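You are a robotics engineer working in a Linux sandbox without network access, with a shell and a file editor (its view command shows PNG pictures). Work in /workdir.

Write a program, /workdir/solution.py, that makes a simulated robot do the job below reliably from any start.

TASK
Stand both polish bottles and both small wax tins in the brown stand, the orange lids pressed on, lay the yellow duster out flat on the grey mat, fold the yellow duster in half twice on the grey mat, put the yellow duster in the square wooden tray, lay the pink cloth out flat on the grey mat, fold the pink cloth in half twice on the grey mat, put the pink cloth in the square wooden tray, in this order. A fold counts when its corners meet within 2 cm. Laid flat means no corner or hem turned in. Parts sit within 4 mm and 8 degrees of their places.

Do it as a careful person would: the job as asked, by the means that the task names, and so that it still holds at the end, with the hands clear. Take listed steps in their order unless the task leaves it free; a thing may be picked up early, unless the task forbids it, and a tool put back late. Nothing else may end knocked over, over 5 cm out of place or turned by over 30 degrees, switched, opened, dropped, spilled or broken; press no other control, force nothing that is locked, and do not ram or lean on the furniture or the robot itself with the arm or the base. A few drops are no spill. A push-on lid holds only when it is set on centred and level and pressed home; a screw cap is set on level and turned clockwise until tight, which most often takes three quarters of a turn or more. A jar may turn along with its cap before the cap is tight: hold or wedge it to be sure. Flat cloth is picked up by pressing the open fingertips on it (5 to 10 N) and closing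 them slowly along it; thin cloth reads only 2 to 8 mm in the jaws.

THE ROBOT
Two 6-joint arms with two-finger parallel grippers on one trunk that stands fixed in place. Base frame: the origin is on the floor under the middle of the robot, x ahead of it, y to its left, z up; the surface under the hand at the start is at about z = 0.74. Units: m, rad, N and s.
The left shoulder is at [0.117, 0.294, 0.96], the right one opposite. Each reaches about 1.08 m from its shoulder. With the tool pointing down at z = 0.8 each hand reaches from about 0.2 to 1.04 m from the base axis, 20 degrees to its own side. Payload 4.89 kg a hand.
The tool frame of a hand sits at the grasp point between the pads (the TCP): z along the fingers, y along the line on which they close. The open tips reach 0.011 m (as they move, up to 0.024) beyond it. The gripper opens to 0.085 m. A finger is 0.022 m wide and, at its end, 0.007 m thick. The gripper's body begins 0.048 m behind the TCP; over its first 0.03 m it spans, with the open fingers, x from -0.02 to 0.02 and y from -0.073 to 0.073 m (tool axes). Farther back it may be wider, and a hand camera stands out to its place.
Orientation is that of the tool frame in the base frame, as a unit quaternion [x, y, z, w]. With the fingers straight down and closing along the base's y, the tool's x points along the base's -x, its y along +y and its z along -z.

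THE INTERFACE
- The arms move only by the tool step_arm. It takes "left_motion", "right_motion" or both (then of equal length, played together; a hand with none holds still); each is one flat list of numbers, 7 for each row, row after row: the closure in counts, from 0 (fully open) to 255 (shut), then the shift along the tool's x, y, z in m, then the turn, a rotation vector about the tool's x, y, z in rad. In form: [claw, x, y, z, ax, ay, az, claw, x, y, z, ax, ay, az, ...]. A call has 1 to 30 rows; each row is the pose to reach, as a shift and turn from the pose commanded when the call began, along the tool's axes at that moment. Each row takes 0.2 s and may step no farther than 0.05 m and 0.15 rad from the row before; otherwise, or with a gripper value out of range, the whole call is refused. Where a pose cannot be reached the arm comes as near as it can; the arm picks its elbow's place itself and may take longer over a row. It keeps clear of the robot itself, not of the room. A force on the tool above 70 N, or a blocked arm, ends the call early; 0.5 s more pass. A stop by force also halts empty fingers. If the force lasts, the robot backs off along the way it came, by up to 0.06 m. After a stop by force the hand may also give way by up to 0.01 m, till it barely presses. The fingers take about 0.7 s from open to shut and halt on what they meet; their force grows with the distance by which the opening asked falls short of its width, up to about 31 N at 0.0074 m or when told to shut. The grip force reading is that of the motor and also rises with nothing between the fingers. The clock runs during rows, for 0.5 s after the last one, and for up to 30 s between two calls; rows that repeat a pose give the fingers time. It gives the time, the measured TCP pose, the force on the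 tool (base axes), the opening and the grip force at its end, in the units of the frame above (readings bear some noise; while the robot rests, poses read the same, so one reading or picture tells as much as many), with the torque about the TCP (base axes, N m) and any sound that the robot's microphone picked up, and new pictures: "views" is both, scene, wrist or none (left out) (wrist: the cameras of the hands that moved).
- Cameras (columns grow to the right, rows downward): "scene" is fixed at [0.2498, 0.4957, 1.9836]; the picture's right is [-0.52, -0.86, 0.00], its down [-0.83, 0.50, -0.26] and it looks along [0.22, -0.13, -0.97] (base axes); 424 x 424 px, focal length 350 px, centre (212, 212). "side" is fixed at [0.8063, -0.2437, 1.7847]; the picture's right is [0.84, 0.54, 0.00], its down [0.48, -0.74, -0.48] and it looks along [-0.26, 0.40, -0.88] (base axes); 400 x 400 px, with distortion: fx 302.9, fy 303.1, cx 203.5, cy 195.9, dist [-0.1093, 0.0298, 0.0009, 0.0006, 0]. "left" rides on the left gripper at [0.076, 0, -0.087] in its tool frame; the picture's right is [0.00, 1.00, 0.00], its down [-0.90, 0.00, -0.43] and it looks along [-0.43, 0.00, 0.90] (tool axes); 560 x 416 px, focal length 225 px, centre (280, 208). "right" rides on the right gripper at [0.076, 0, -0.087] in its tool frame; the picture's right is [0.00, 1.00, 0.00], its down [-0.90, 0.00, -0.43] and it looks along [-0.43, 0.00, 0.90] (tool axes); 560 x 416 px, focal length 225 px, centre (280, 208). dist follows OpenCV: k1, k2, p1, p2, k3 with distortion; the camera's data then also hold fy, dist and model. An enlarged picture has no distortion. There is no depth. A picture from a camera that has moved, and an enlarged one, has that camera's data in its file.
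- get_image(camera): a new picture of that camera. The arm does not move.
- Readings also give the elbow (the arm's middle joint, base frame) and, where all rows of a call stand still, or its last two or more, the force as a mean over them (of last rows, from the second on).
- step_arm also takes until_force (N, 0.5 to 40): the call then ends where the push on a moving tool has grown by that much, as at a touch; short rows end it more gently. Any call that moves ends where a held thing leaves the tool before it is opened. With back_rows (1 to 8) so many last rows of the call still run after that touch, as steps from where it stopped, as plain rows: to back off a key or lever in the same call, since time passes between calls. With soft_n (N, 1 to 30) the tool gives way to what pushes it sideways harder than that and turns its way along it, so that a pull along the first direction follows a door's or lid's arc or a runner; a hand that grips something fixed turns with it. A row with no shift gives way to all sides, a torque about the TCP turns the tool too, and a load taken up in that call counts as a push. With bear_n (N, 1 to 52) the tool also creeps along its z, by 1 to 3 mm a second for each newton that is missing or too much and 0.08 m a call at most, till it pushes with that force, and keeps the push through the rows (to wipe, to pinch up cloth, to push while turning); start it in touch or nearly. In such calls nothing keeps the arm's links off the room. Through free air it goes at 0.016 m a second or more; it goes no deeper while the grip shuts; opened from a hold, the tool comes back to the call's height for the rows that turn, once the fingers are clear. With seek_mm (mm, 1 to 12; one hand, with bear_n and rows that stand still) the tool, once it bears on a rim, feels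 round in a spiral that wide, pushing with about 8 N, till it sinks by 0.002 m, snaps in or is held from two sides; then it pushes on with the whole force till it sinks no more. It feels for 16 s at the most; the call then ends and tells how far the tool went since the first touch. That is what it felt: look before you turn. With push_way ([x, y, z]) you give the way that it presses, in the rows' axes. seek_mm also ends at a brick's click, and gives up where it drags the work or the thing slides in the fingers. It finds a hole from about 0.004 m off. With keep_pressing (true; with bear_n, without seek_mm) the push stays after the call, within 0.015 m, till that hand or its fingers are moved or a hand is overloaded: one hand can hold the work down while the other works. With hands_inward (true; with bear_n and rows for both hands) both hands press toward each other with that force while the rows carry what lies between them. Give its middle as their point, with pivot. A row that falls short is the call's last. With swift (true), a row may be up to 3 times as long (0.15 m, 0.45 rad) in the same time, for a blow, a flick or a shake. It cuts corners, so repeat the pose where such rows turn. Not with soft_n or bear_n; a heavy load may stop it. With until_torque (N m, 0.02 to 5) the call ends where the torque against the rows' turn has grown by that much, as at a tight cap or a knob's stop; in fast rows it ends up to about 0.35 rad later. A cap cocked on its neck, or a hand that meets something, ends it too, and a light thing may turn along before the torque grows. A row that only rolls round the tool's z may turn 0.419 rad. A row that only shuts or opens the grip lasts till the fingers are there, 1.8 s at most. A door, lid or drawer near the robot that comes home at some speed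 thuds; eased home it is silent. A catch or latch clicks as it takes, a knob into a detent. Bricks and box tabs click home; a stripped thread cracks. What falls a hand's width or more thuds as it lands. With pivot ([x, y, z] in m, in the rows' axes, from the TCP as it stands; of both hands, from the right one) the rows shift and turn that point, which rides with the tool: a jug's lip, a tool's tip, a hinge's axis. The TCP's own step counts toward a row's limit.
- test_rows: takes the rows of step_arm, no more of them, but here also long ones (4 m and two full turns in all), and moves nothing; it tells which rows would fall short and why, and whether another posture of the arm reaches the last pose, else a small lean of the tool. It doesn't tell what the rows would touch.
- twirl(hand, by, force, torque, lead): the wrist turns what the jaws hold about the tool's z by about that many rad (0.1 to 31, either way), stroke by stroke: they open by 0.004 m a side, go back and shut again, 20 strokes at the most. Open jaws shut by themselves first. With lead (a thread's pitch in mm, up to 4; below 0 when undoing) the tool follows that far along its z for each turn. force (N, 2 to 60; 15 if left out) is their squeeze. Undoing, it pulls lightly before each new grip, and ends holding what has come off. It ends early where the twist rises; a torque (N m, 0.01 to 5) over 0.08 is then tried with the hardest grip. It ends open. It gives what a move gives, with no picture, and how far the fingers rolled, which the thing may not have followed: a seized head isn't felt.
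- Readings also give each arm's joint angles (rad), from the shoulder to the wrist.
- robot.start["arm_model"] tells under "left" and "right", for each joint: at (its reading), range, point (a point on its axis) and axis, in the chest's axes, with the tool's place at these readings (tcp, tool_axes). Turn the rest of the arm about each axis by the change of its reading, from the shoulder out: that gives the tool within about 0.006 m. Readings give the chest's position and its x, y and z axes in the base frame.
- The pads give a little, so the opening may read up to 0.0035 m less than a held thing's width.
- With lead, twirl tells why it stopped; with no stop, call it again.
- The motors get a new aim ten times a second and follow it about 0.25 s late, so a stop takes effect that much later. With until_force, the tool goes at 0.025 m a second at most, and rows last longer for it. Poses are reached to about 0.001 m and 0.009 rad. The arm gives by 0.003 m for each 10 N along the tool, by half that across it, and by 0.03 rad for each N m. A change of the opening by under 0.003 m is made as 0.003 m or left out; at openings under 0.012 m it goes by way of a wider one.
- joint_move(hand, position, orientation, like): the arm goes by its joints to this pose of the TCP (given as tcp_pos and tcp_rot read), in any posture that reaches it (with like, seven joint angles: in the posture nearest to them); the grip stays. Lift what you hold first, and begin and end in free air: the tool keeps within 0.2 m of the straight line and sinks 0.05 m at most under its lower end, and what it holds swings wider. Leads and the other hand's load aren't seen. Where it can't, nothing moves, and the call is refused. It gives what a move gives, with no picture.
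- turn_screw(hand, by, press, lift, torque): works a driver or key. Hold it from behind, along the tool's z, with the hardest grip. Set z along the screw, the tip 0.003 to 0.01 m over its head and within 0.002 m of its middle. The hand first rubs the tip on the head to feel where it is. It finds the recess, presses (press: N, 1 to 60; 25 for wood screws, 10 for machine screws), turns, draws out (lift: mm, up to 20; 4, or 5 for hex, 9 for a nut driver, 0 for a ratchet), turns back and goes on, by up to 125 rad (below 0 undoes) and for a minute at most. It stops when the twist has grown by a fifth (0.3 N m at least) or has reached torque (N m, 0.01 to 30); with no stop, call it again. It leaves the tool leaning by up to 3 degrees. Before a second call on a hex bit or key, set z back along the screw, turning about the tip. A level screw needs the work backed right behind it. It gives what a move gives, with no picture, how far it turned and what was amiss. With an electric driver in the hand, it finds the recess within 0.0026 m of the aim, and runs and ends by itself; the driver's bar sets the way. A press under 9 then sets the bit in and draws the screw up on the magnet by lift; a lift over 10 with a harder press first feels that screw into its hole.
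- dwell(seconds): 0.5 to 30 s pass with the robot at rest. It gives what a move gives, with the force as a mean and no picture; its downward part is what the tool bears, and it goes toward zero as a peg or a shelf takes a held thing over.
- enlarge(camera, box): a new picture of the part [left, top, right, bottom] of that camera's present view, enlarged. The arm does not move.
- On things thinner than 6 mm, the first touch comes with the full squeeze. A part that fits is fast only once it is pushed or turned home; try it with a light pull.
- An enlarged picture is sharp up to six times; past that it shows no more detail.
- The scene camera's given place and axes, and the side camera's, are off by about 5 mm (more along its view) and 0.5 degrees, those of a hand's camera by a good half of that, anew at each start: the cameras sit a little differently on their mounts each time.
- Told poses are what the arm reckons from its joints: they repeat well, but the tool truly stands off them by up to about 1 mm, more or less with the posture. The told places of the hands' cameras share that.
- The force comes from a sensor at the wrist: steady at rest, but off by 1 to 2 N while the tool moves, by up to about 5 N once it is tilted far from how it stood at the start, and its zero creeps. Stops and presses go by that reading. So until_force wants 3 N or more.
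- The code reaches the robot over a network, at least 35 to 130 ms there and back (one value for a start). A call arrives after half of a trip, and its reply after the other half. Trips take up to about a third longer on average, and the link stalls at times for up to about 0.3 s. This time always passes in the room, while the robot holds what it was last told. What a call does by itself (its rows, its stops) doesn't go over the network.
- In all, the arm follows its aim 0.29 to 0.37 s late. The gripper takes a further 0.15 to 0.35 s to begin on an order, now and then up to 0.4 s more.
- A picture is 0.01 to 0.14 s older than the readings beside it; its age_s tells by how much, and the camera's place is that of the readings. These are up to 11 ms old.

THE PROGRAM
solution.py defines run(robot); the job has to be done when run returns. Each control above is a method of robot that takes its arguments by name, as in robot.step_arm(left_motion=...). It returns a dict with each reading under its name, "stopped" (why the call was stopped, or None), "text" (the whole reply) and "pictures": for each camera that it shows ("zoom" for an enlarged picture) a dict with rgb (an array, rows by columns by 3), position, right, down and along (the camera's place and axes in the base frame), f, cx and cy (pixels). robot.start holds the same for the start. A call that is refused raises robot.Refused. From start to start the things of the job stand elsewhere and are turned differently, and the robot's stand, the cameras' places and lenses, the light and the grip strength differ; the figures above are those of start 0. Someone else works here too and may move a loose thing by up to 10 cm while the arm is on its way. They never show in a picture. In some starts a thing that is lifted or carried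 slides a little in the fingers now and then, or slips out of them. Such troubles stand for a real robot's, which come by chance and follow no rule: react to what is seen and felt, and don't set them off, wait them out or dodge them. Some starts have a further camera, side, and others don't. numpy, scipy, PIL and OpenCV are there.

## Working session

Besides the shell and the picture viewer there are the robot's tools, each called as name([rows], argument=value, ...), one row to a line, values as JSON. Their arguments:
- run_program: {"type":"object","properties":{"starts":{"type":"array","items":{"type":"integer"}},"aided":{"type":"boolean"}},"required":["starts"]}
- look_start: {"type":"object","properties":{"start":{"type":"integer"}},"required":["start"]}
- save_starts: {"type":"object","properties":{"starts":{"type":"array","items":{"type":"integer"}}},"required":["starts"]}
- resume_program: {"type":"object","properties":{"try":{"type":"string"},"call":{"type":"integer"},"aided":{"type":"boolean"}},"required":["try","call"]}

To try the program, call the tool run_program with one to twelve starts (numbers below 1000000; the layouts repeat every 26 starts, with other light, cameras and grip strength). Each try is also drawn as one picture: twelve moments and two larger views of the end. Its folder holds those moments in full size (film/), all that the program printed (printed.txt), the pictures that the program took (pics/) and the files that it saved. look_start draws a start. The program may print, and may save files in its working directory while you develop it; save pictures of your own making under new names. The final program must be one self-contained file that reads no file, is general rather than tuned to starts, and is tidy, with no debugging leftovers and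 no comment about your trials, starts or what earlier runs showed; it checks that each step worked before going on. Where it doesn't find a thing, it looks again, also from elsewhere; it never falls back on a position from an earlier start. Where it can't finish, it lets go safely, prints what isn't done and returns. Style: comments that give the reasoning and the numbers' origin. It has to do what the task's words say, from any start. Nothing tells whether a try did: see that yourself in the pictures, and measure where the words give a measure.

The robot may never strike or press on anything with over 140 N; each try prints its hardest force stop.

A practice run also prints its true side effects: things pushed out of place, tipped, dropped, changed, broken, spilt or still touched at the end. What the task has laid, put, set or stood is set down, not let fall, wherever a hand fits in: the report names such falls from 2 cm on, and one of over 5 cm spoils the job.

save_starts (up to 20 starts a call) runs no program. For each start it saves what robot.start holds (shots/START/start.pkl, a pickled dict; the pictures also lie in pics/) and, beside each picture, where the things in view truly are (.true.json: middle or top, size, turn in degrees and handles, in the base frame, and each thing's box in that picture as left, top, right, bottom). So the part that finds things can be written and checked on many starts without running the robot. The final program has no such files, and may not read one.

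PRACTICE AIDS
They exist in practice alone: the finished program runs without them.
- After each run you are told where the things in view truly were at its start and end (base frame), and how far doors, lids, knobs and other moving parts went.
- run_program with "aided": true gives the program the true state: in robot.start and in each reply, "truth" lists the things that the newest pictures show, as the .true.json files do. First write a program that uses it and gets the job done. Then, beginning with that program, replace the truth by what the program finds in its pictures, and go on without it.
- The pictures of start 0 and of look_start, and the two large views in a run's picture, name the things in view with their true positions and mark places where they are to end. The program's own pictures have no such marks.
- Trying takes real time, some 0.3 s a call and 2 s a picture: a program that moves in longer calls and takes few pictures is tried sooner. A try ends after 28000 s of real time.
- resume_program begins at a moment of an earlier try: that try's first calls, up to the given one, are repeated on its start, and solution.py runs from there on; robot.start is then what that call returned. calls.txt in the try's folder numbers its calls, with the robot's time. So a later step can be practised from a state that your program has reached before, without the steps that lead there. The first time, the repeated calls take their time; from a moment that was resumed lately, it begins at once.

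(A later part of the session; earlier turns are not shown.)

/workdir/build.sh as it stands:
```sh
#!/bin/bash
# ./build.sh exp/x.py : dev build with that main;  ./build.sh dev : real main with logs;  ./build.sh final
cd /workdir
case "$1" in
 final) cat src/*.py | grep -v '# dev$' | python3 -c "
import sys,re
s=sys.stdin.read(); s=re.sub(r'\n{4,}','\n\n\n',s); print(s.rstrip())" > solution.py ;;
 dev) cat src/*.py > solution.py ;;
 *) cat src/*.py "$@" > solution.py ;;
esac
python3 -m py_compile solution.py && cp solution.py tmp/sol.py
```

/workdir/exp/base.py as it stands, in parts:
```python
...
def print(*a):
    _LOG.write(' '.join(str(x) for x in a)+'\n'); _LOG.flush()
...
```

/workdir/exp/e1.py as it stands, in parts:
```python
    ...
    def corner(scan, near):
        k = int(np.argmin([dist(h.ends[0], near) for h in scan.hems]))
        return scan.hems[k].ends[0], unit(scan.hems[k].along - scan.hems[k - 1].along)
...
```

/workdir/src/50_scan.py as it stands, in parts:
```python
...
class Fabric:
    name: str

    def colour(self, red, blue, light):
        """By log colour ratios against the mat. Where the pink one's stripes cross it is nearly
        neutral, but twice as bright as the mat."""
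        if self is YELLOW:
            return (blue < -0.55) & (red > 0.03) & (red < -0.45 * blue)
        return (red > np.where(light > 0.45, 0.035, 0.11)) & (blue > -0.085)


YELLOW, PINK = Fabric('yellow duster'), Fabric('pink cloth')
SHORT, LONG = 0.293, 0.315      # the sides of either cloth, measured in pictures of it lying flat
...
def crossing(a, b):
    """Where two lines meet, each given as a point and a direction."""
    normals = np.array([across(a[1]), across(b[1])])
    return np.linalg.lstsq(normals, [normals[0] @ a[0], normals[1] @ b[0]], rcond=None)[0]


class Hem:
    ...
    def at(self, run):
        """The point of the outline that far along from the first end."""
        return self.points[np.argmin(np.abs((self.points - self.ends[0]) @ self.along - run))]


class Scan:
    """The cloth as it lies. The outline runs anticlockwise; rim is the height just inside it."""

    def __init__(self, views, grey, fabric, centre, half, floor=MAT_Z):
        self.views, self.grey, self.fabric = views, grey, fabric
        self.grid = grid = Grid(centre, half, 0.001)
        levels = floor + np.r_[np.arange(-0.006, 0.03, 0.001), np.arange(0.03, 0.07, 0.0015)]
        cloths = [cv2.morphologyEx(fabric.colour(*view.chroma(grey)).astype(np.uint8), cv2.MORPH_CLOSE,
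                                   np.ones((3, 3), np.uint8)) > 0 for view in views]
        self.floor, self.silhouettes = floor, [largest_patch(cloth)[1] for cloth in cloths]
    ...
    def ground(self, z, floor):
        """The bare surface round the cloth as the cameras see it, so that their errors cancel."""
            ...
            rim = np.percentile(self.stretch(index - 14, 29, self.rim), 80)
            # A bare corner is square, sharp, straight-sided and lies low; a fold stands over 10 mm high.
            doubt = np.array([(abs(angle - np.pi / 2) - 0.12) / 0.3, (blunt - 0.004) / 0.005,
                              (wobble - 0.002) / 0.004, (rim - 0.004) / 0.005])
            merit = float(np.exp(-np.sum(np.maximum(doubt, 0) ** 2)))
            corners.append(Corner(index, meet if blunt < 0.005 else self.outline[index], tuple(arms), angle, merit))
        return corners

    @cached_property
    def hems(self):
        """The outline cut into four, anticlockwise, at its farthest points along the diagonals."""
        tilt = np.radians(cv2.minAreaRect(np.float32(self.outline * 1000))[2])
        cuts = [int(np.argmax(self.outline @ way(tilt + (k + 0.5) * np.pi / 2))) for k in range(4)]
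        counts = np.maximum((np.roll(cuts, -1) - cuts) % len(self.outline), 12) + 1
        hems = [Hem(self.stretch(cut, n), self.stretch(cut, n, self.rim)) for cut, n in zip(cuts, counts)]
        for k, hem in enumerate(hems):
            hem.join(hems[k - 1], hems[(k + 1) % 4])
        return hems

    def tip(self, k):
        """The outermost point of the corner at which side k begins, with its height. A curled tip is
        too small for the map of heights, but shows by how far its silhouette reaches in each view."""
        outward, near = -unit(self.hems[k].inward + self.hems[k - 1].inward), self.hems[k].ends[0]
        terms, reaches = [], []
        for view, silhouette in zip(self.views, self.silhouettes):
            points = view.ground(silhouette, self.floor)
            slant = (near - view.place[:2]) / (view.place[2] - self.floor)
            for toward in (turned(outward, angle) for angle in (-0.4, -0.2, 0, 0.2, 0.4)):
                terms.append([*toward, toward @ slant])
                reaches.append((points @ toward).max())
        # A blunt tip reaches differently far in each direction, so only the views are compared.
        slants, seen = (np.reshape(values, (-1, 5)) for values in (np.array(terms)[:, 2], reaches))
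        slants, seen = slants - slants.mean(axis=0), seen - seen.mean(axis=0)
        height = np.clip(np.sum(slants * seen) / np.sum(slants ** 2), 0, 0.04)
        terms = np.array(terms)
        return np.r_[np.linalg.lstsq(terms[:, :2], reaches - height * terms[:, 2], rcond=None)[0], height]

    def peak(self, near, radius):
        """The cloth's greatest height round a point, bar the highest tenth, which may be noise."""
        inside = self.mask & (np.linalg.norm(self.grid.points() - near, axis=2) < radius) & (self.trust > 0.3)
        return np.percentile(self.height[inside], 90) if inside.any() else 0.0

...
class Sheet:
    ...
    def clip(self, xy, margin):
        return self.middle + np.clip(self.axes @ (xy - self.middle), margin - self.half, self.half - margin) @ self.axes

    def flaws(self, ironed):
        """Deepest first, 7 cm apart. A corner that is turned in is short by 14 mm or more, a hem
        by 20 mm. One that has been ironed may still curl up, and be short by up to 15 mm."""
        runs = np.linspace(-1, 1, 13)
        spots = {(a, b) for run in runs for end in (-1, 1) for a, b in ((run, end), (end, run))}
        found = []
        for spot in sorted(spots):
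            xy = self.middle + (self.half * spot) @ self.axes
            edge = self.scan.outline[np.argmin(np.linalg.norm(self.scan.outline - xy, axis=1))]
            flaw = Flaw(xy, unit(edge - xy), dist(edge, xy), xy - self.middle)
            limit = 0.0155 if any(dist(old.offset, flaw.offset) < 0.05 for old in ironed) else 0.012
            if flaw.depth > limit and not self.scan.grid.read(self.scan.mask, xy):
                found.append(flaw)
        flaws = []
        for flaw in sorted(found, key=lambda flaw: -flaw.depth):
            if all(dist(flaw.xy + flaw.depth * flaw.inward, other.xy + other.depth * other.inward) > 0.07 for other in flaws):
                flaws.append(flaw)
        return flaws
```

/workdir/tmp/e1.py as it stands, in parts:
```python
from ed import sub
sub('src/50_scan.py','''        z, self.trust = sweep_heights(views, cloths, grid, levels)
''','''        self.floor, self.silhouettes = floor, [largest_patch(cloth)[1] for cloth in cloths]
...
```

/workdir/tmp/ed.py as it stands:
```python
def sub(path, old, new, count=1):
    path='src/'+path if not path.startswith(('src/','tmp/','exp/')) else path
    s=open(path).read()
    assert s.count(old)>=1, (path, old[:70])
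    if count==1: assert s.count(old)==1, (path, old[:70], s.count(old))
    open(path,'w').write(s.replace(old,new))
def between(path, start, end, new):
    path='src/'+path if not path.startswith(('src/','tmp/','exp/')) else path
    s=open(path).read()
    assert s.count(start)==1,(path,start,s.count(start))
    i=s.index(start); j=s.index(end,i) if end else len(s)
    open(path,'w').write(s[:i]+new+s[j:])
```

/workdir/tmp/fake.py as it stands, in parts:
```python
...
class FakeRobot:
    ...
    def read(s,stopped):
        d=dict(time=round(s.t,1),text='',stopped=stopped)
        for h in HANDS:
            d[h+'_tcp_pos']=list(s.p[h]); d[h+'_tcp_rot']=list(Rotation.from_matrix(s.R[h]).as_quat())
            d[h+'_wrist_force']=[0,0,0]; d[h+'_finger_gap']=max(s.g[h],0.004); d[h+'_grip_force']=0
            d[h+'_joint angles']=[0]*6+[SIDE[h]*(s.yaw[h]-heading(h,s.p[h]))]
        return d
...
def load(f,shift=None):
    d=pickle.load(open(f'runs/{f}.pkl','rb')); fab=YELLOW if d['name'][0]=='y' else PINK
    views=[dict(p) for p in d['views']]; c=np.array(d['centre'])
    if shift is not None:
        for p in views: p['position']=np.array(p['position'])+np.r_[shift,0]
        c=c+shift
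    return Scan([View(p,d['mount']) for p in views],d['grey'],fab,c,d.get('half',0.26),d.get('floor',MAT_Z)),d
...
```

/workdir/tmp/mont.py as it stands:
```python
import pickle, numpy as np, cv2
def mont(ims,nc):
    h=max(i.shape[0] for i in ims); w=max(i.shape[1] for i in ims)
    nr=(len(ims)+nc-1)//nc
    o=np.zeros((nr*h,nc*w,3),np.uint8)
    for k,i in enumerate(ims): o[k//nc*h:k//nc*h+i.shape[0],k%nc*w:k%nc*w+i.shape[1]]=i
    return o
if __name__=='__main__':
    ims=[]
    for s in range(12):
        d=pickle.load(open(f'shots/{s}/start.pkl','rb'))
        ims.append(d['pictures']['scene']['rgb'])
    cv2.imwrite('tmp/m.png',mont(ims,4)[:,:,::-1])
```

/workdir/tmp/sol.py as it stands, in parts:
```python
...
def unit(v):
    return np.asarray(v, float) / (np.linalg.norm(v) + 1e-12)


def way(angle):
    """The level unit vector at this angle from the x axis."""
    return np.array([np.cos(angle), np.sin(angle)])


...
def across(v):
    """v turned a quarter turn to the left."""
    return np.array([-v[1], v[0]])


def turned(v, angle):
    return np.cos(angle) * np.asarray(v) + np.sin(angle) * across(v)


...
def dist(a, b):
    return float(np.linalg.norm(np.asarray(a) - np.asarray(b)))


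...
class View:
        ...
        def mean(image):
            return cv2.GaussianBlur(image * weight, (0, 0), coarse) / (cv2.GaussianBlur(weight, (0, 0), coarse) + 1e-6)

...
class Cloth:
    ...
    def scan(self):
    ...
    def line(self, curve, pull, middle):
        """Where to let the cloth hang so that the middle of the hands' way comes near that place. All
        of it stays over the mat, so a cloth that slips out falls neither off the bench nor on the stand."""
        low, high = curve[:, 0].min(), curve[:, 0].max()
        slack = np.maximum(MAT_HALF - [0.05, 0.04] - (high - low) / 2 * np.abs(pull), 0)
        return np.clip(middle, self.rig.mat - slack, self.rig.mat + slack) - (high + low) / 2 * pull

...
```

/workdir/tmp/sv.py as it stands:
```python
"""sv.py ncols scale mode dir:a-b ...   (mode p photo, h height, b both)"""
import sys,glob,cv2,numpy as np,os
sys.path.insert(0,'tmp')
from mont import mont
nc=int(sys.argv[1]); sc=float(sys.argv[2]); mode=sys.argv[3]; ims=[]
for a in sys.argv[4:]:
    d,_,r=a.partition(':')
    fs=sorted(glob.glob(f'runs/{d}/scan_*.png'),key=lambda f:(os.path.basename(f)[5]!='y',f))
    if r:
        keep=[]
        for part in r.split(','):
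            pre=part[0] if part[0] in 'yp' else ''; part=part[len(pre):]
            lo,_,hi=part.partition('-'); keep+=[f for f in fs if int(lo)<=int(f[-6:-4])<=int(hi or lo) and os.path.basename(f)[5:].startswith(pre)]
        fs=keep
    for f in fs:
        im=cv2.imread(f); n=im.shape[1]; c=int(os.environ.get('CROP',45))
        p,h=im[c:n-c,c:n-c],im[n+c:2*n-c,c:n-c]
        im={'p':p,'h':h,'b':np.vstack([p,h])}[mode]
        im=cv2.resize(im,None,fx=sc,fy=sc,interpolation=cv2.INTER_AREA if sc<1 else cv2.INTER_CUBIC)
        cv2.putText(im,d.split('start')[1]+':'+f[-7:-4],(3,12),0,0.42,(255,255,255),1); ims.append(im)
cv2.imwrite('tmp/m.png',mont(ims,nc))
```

```bash
cd /workdir; export PYTHONPATH=$PYTHONPATH:tmp; cat > tmp/e2.py <<'E'
from ed import sub
import re
s=open('src/50_scan.py').read()
a=s.index('    def tip(self, k):'); b=s.index('    def peak(self, near, radius):')
s=s[:a]+'''    @cached_property
    def tips(self):
        """For each side, the tip of the corner at which it begins."""
        return [Tip(self, self.hems[k], self.hems[k - 1]) for k in range(4)]

    def side(self, outward):
        """The index of the side that faces this way."""
        return int(np.argmin([hem.inward @ outward for hem in self.hems]))

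    def breadth(self, k, near):
        """How far side k lies from the opposite one, at the most, within 5 cm of a point."""
        hem, opposite = self.hems[k], self.hems[k - 2]
        runs = np.abs((hem.points - near) @ hem.along)
        return ((hem.points[runs < runs.min() + 0.05] - opposite.line[0]) @ opposite.inward).max() - self.fabric.fringe

'''+s[b:]
s=s.replace('''class Scan:
''','''class Tip:
    """The outermost point of a corner. A curled one is too small for the map of heights, but its
    height shows by how far its silhouette reaches in each view."""

    def __init__(self, scan, hem, before):
        outward, near = -unit(hem.inward + before.inward), hem.ends[0]
        ways = np.array([turned(outward, angle) for angle in (-0.4, -0.2, 0, 0.2, 0.4)])
        shapes = [view.ground(silhouette, scan.floor) for view, silhouette in zip(scan.views, scan.silhouettes)]
        reaches = np.array([(shape @ ways.T).max(axis=0) for shape in shapes])
        slants = np.array([ways @ (near - view.place[:2]) / (view.place[2] - scan.floor) for view in scan.views])
        change = slants - slants.mean(axis=0)
        self.height = float(np.clip(np.sum(change * reaches) / np.sum(change ** 2), 0, 0.04))
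        self.xy = np.linalg.lstsq(ways, np.mean(reaches - self.height * slants, axis=0), rcond=None)[0]
        # It falls short of where its two hems would meet. A square tip is 8 mm wide 4 mm from its end.
        self.short = (crossing(hem.line_near(near), before.line_near(near)) - self.xy) @ outward
        self.width = np.median([np.ptp(shape[shape @ outward > (shape @ outward).max() - 0.004] @ across(outward)) for shape in shapes])
        self.curl = np.hypot(self.height, max(self.short, 0))
        self.turned_in = self.short + (self.width - self.height) / 2 > 0.011


class Scan:
''')
s=s.replace('''        return self.points[np.argmin(np.abs((self.points - self.ends[0]) @ self.along - run))]
''','''        return self.points[np.argmin(np.abs((self.points - self.ends[0]) @ self.along - run))]

    def line_near(self, end):
        """The line that it follows from 25 to 75 mm off one of its ends."""
        points = self.points[np.abs(np.abs((self.points - end) @ self.along) - 0.05) < 0.025]
        return self.line if len(points) < 8 else (points.mean(axis=0), unit(points[-4:].mean(axis=0) - points[:4].mean(axis=0)))
''')
s=s.replace('''    name: str

''','''    name: str
    fringe: float       # by how much its colour shows it wider than it is

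''').replace("Fabric('yellow duster'), Fabric('pink cloth')","Fabric('yellow duster', 0.0), Fabric('pink cloth', 0.002)")
s=s.replace('''        """Deepest first, 7 cm apart. A corner that is turned in is short by 14 mm or more, a hem
        by 20 mm. One that has been ironed may still curl up, and be short by up to 15 mm."""
''','''        """Deepest first, 7 cm apart. A hem that is turned in is short by 20 mm or more, a corner by
        10 mm and blunt. One that has been ironed may still curl up, and be short by up to 15 mm."""
''').replace('''            if flaw.depth > limit and not''','''            if any(tip.turned_in and dist(tip.xy, xy) < 0.03 for tip in self.scan.tips):
                limit = 0.009
            if flaw.depth > limit and not''')
open('src/50_scan.py','w').write(s)
E
python3 tmp/e2.py; ./build.sh dev; cat > tmp/t39.py <<'E'
from fake import *
from scipy.optimize import nnls
X=[];Y=[];N=[]
for f,s,d,e2 in pickle.load(open('tmp/packs.pkl','rb')):
    s.fabric=YELLOW if d['name'][0]=='y' else PINK
    c=np.array(d['truth']['own_corners'])
    k=int(np.argmin([dist(h.ends[0],c[:,:2].mean(0)) for h in s.hems])); H=s.hems; O=H[k].ends[0]
    w=sorted([(np.median((H[j].points-H[j-2].line[0])@H[j-2].inward),s.breadth(j,O)) for j in (k,k-1)])
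    e2_,e1_=w[0][1]*1000,w[1][1]*1000; t=s.tips[k]
    ang=np.degrees(np.arccos(np.clip(H[k-2].along@-H[k-3].along,-1,1)))
    med=np.median(s.height[s.mask])*1000; pk=s.peak(O,0.04)*1000-med; al=s.peak(s.middle,0.2)*1000-med
    X.append([1,max(e1_-157,0),max(e2_-147,0),max(153-e1_,0)+max(144-e2_,0),max(dist(t.xy,O)*1000-4,0),max(abs(ang-91)-2,0),max(pk-2,0),max(al-4,0),max(t.width*1000-10,0),max(t.short*1000-2,0)]); Y.append(e2*1000); N.append('%s%s%s'%(f[9:12],f[17:21],f[-7:-4]))
X=np.array(X);Y=np.array(Y); m=Y<37
w=nnls(X[m]/Y[m,None]**.5,Y[m]/Y[m]**.5)[0]; print(w.round(2)); p=X@w
for i in np.argsort(p)[:34]: print('%4.1f %2d'%(p[i],Y[i]),N[i],X[i,1:].round().astype(int))
print(np.corrcoef(p[m],Y[m])[0,1],[(round(p[i]),round(Y[i])) for i in np.argsort(p)[34:]])
E
python3 tmp/t39.py
```

```text
[11.52  0.48  0.77  1.23  0.03  0.    0.14  0.86  0.07  0.34]
13.7  7 072t159y08 [2 1 0 0 0 0 0 5 1]
14.2 11 072t175y13 [1 2 0 0 2 0 1 5 0]
14.5 17 072t179y08 [0 1 0 0 1 2 2 0 0]
14.5 18 072t179y07 [0 1 0 0 0 3 2 0 0]
14.8 27 063t138y17 [0 0 0 2 3 0 2 3 4]
15.1  8 072t176y11 [2 1 0 1 0 6 1 3 0]
15.8 31 063t157y08 [ 0  0  0  0  3 10  3  0  0]
16.2  8 072t179y09 [1 0 0 0 0 6 4 0 0]
16.4 17 072t163y08 [2 3 0 0 6 2 1 3 0]
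16.5 16 053t126y12 [0 0 0 0 2 8 4 1 0]
16.6 18 053t121y07 [0 5 0 0 0 1 1 0 0]
16.8 22 072t159y06 [0 3 0 4 0 0 1 9 4]
16.8 17 053t122p08 [3 5 0 0 0 0 0 2 0]
17.2 36 053t123y12 [2 4 0 3 0 0 1 3 1]
17.8 16 053t126y11 [2 6 0 1 0 2 1 0 0]
17.9 12 053t136y14 [4 0 0 1 0 0 4 0 3]
18.5 20 053t131p16 [0 7 0 2 2 0 0 8 2]
19.1 49 053t122y12 [6 1 0 0 0 3 4 0 0]
19.2 26 072t176y09 [ 0  3  0  1  4  9  4 10  0]
19.2 21 053t125y15 [4 4 0 3 0 2 1 2 3]
19.6 15 053t122p09 [0 0 0 3 0 0 7 2 5]
19.9 32 063t157y06 [6 0 2 2 1 3 2 0 1]
20.0 19 053t121p06 [2 5 0 0 2 3 3 1 0]
20.4 26 072t176y10 [ 3  6  0  0  4  2  3 10  0]
20.6 25 053t121y08 [6 0 0 4 0 0 5 6 5]
20.7 21 053t124y21 [2 6 0 8 0 7 1 0 4]
20.7 19 063t149y12 [2 0 4 0 0 7 3 0 1]
21.1 26 053t127y09 [3 8 0 0 2 6 1 3 0]
21.2 20 063t149y13 [3 0 3 0 0 8 3 3 2]
22.0 24 063t135y06 [1 8 0 0 0 0 4 0 0]
22.2 37 072t166y15 [ 6  4  0 14  0 13  3  0  0]
22.5 21 053t125y16 [3 9 0 2 1 6 0 5 3]
22.7 21 053t125y17 [ 1 11  0  2  0  5  1  6  3]
22.7 45 053t124y23 [ 0  5  0 10  1  5  6  0  3]
0.6752819739495484 [(23, 23), (23, 18), (23, 36), (23, 26), (24, 45), (24, 25), (24, 25), (24, 22), (24, 29), (25, 23), (25, 39), (25, 49), (26, 25), (26, 27), (26, 33), (27, 22), (27, 24), (27, 28), (27, 29), (28, 31), (28, 26), (29, 29), (29, 44), (29, 39), (29, 32), (29, 43), (30, 48), (30, 45), (31, 33), (31, 36), (31, 42), (33, 48), (33, 29), (35, 37), (35, 30), (39, 34), (39, 34)]
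```

```bash
cd /workdir; for s in 158 161 174 166 175; do awk -v s=$s '/^UNFOLD|no second fold/{on=1} on&&/^(scan|PAIR|ONE|UNFOLD|  lifted)/{print s, substr($0,1,86)} /^FOLD1/{on=0}' runs/072_start$s/log.txt | sed -E 's/scan (. [0-9]+) [0-9.]+ [0-9]+ area [0-9.]+ (open [0-9.]+ e1 [0-9]+ e2 [0-9]+).*/\1 \2/; s/lifted [0-9.]+//' | uniq | tr '\n' '|' | sed -E "s/\|$s /| /g; s/  +/ /g" | cut -c1-1100; echo; done; python3 tmp/sv.py 8 0.55 p 072_start158:y11-16 072_start161:y12-13 072_start174:y11-17 072_start166:y15-18
```

```text
158 UNFOLD 0.158| ONE ['left'] [0. 1.] 0.04 1.5 False| [(0.0028, 15.0)]| y 12 open 0.50 e1 20 e2 284| PAIR 1.1 True 0.27 [-1. 0.] plain 0.39| [(0.0041, 28.1), (0.0024, 19.9)]| y 13 open 0.52 e1 33 e2 301| PAIR 0.69 True 0.26 [1. 0.] plain 0.39| [(0.002, 13.2), (0.0, 28.3)]| y 14 open 0.52 e1 33 e2 304| PAIR 0.41 False 0.3 [1. 0.] plain 0.44| [(0.0024, 11.7), (0.0, 31.6)]| y 15 open 0.48 e1 32 e2 294| PAIR 0.28 False 0.21 [1. 0.] plain 0.39| [(0.0015, 40.0), (0.0, 31.1)]| y 16 open 0.48 e1 30 e2 289| PAIR 0.2 False 0.17 [1. 0.] plain 0.38| [(0.0036, 9.0), (0.0015, 15.5)]| y 17 open 0.48 e1 250 e2 280| PAIR 0.36 False 0.25 [1. 0.] plain 0.38| [(0.0015, 15.6), (0.002, 10.6)]|

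161 y 8 open 0.50 e1 10 e2 303| y 9 open 0.50 e1 10 e2 303| y 10 open 0.50 e1 10 e2 303| y 11 open 0.50 e1 10 e2 303| y 12 open 0.50 e1 10 e2 303| PAIR 1.22 True 0.25 [-1. 0.] plain 0.34| [(0.0032, 10.6), (0.0, 31.4)]| y 13 open 0.51 e1 11 e2 303| PAIR 0.74 True 0.27 [1. 0.] plain 0.39| [(0.0024, 6.1), (0.0015, 39.2)]| y 14 open 1.00 e1 298 e2 432| y 17 open 0.51 e1 10 e2 300| y 18 open 0.51 e1 10 e2 300| y 19 open 0.51 e1 10 e2 300| y 20 open 0.51 e1 10 e2 300| y 21 open 0.51 e1 10 e2 300| PAIR 0.67 True 0.27 [1. 0.] plain 0.39| [(0.002, 39.0), (0.002, 8.8)]| y 22 open 1.00 e1 296 e2 432|

174 UNFOLD 0.157| ONE ['left'] [0. 1.] 0.04 -0.1 False| [(0.0, 22.9)]| y 12 open 0.28 e1 33 e2 40| y 13 open 0.27 e1 33 e2 40| ONE ['left'] [0. 1.] 0.042 0.4 False| [(0.0, 15.5)]| y 14 open 0.28 e1 32 e2 40| ONE ['left'] [0. 1.] 0.05 1.6 True| [(0.0036, 8.3)]| y 15 open 0.28 e1 26 e2 149| y 16 open 0.29 e1 24 e2 149| PAIR 0.07 False 0.25 [1. 0.] plain 0.39| [(0.0032, 3.9), (0.0029, 6.5)]| y 17 open 0.38 e1 29 e2 289| PAIR 0.54 True 0.26 [-1. 0.] plain 0.34| [(0.0008, 0.0), (0.0016, 27.8)]|

166 UNFOLD 0.168| ONE ['left'] [0. 1.] 0.04 1.6 False| [(0.0094, 27.1)]| y 16 open 0.38 e1 59 e2 264| y 17 open 0.39 e1 60 e2 275| PAIR 0.14 False 0.12 [1. 0.] plain 0.38| [(0.0, 3.0), (0.0029, 13.3)]| y 18 open 0.37 e1 57 e2 264| PAIR 0.11 False 0.12 [1. 0.] flip 0.39| [(0.0025, 15.2), (0.0025, 9.3)]|

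175 UNFOLD 0.184| ONE ['left'] [0. 1.] 0.04 2.4 False| [(0.0016, 11.2)]| y 7 open 0.47 e1 280 e2 396| PAIR 0.18 False 0.1 [1. 0.] flip 0.43| [(0.002, 6.0), (0.002, 6.6)]| y 8 open 0.73 e1 218 e2 399| PAIR 0.95 True 0.28 [1. 0.] plain 0.39| [(0.0028, 3.3), (0.0024, 7.4)]| y 9 open 0.98 e1 289 e2 418| y 10 open 1.00 e1 289 e2 420| y 11 open 1.00 e1 289 e2 420|
```

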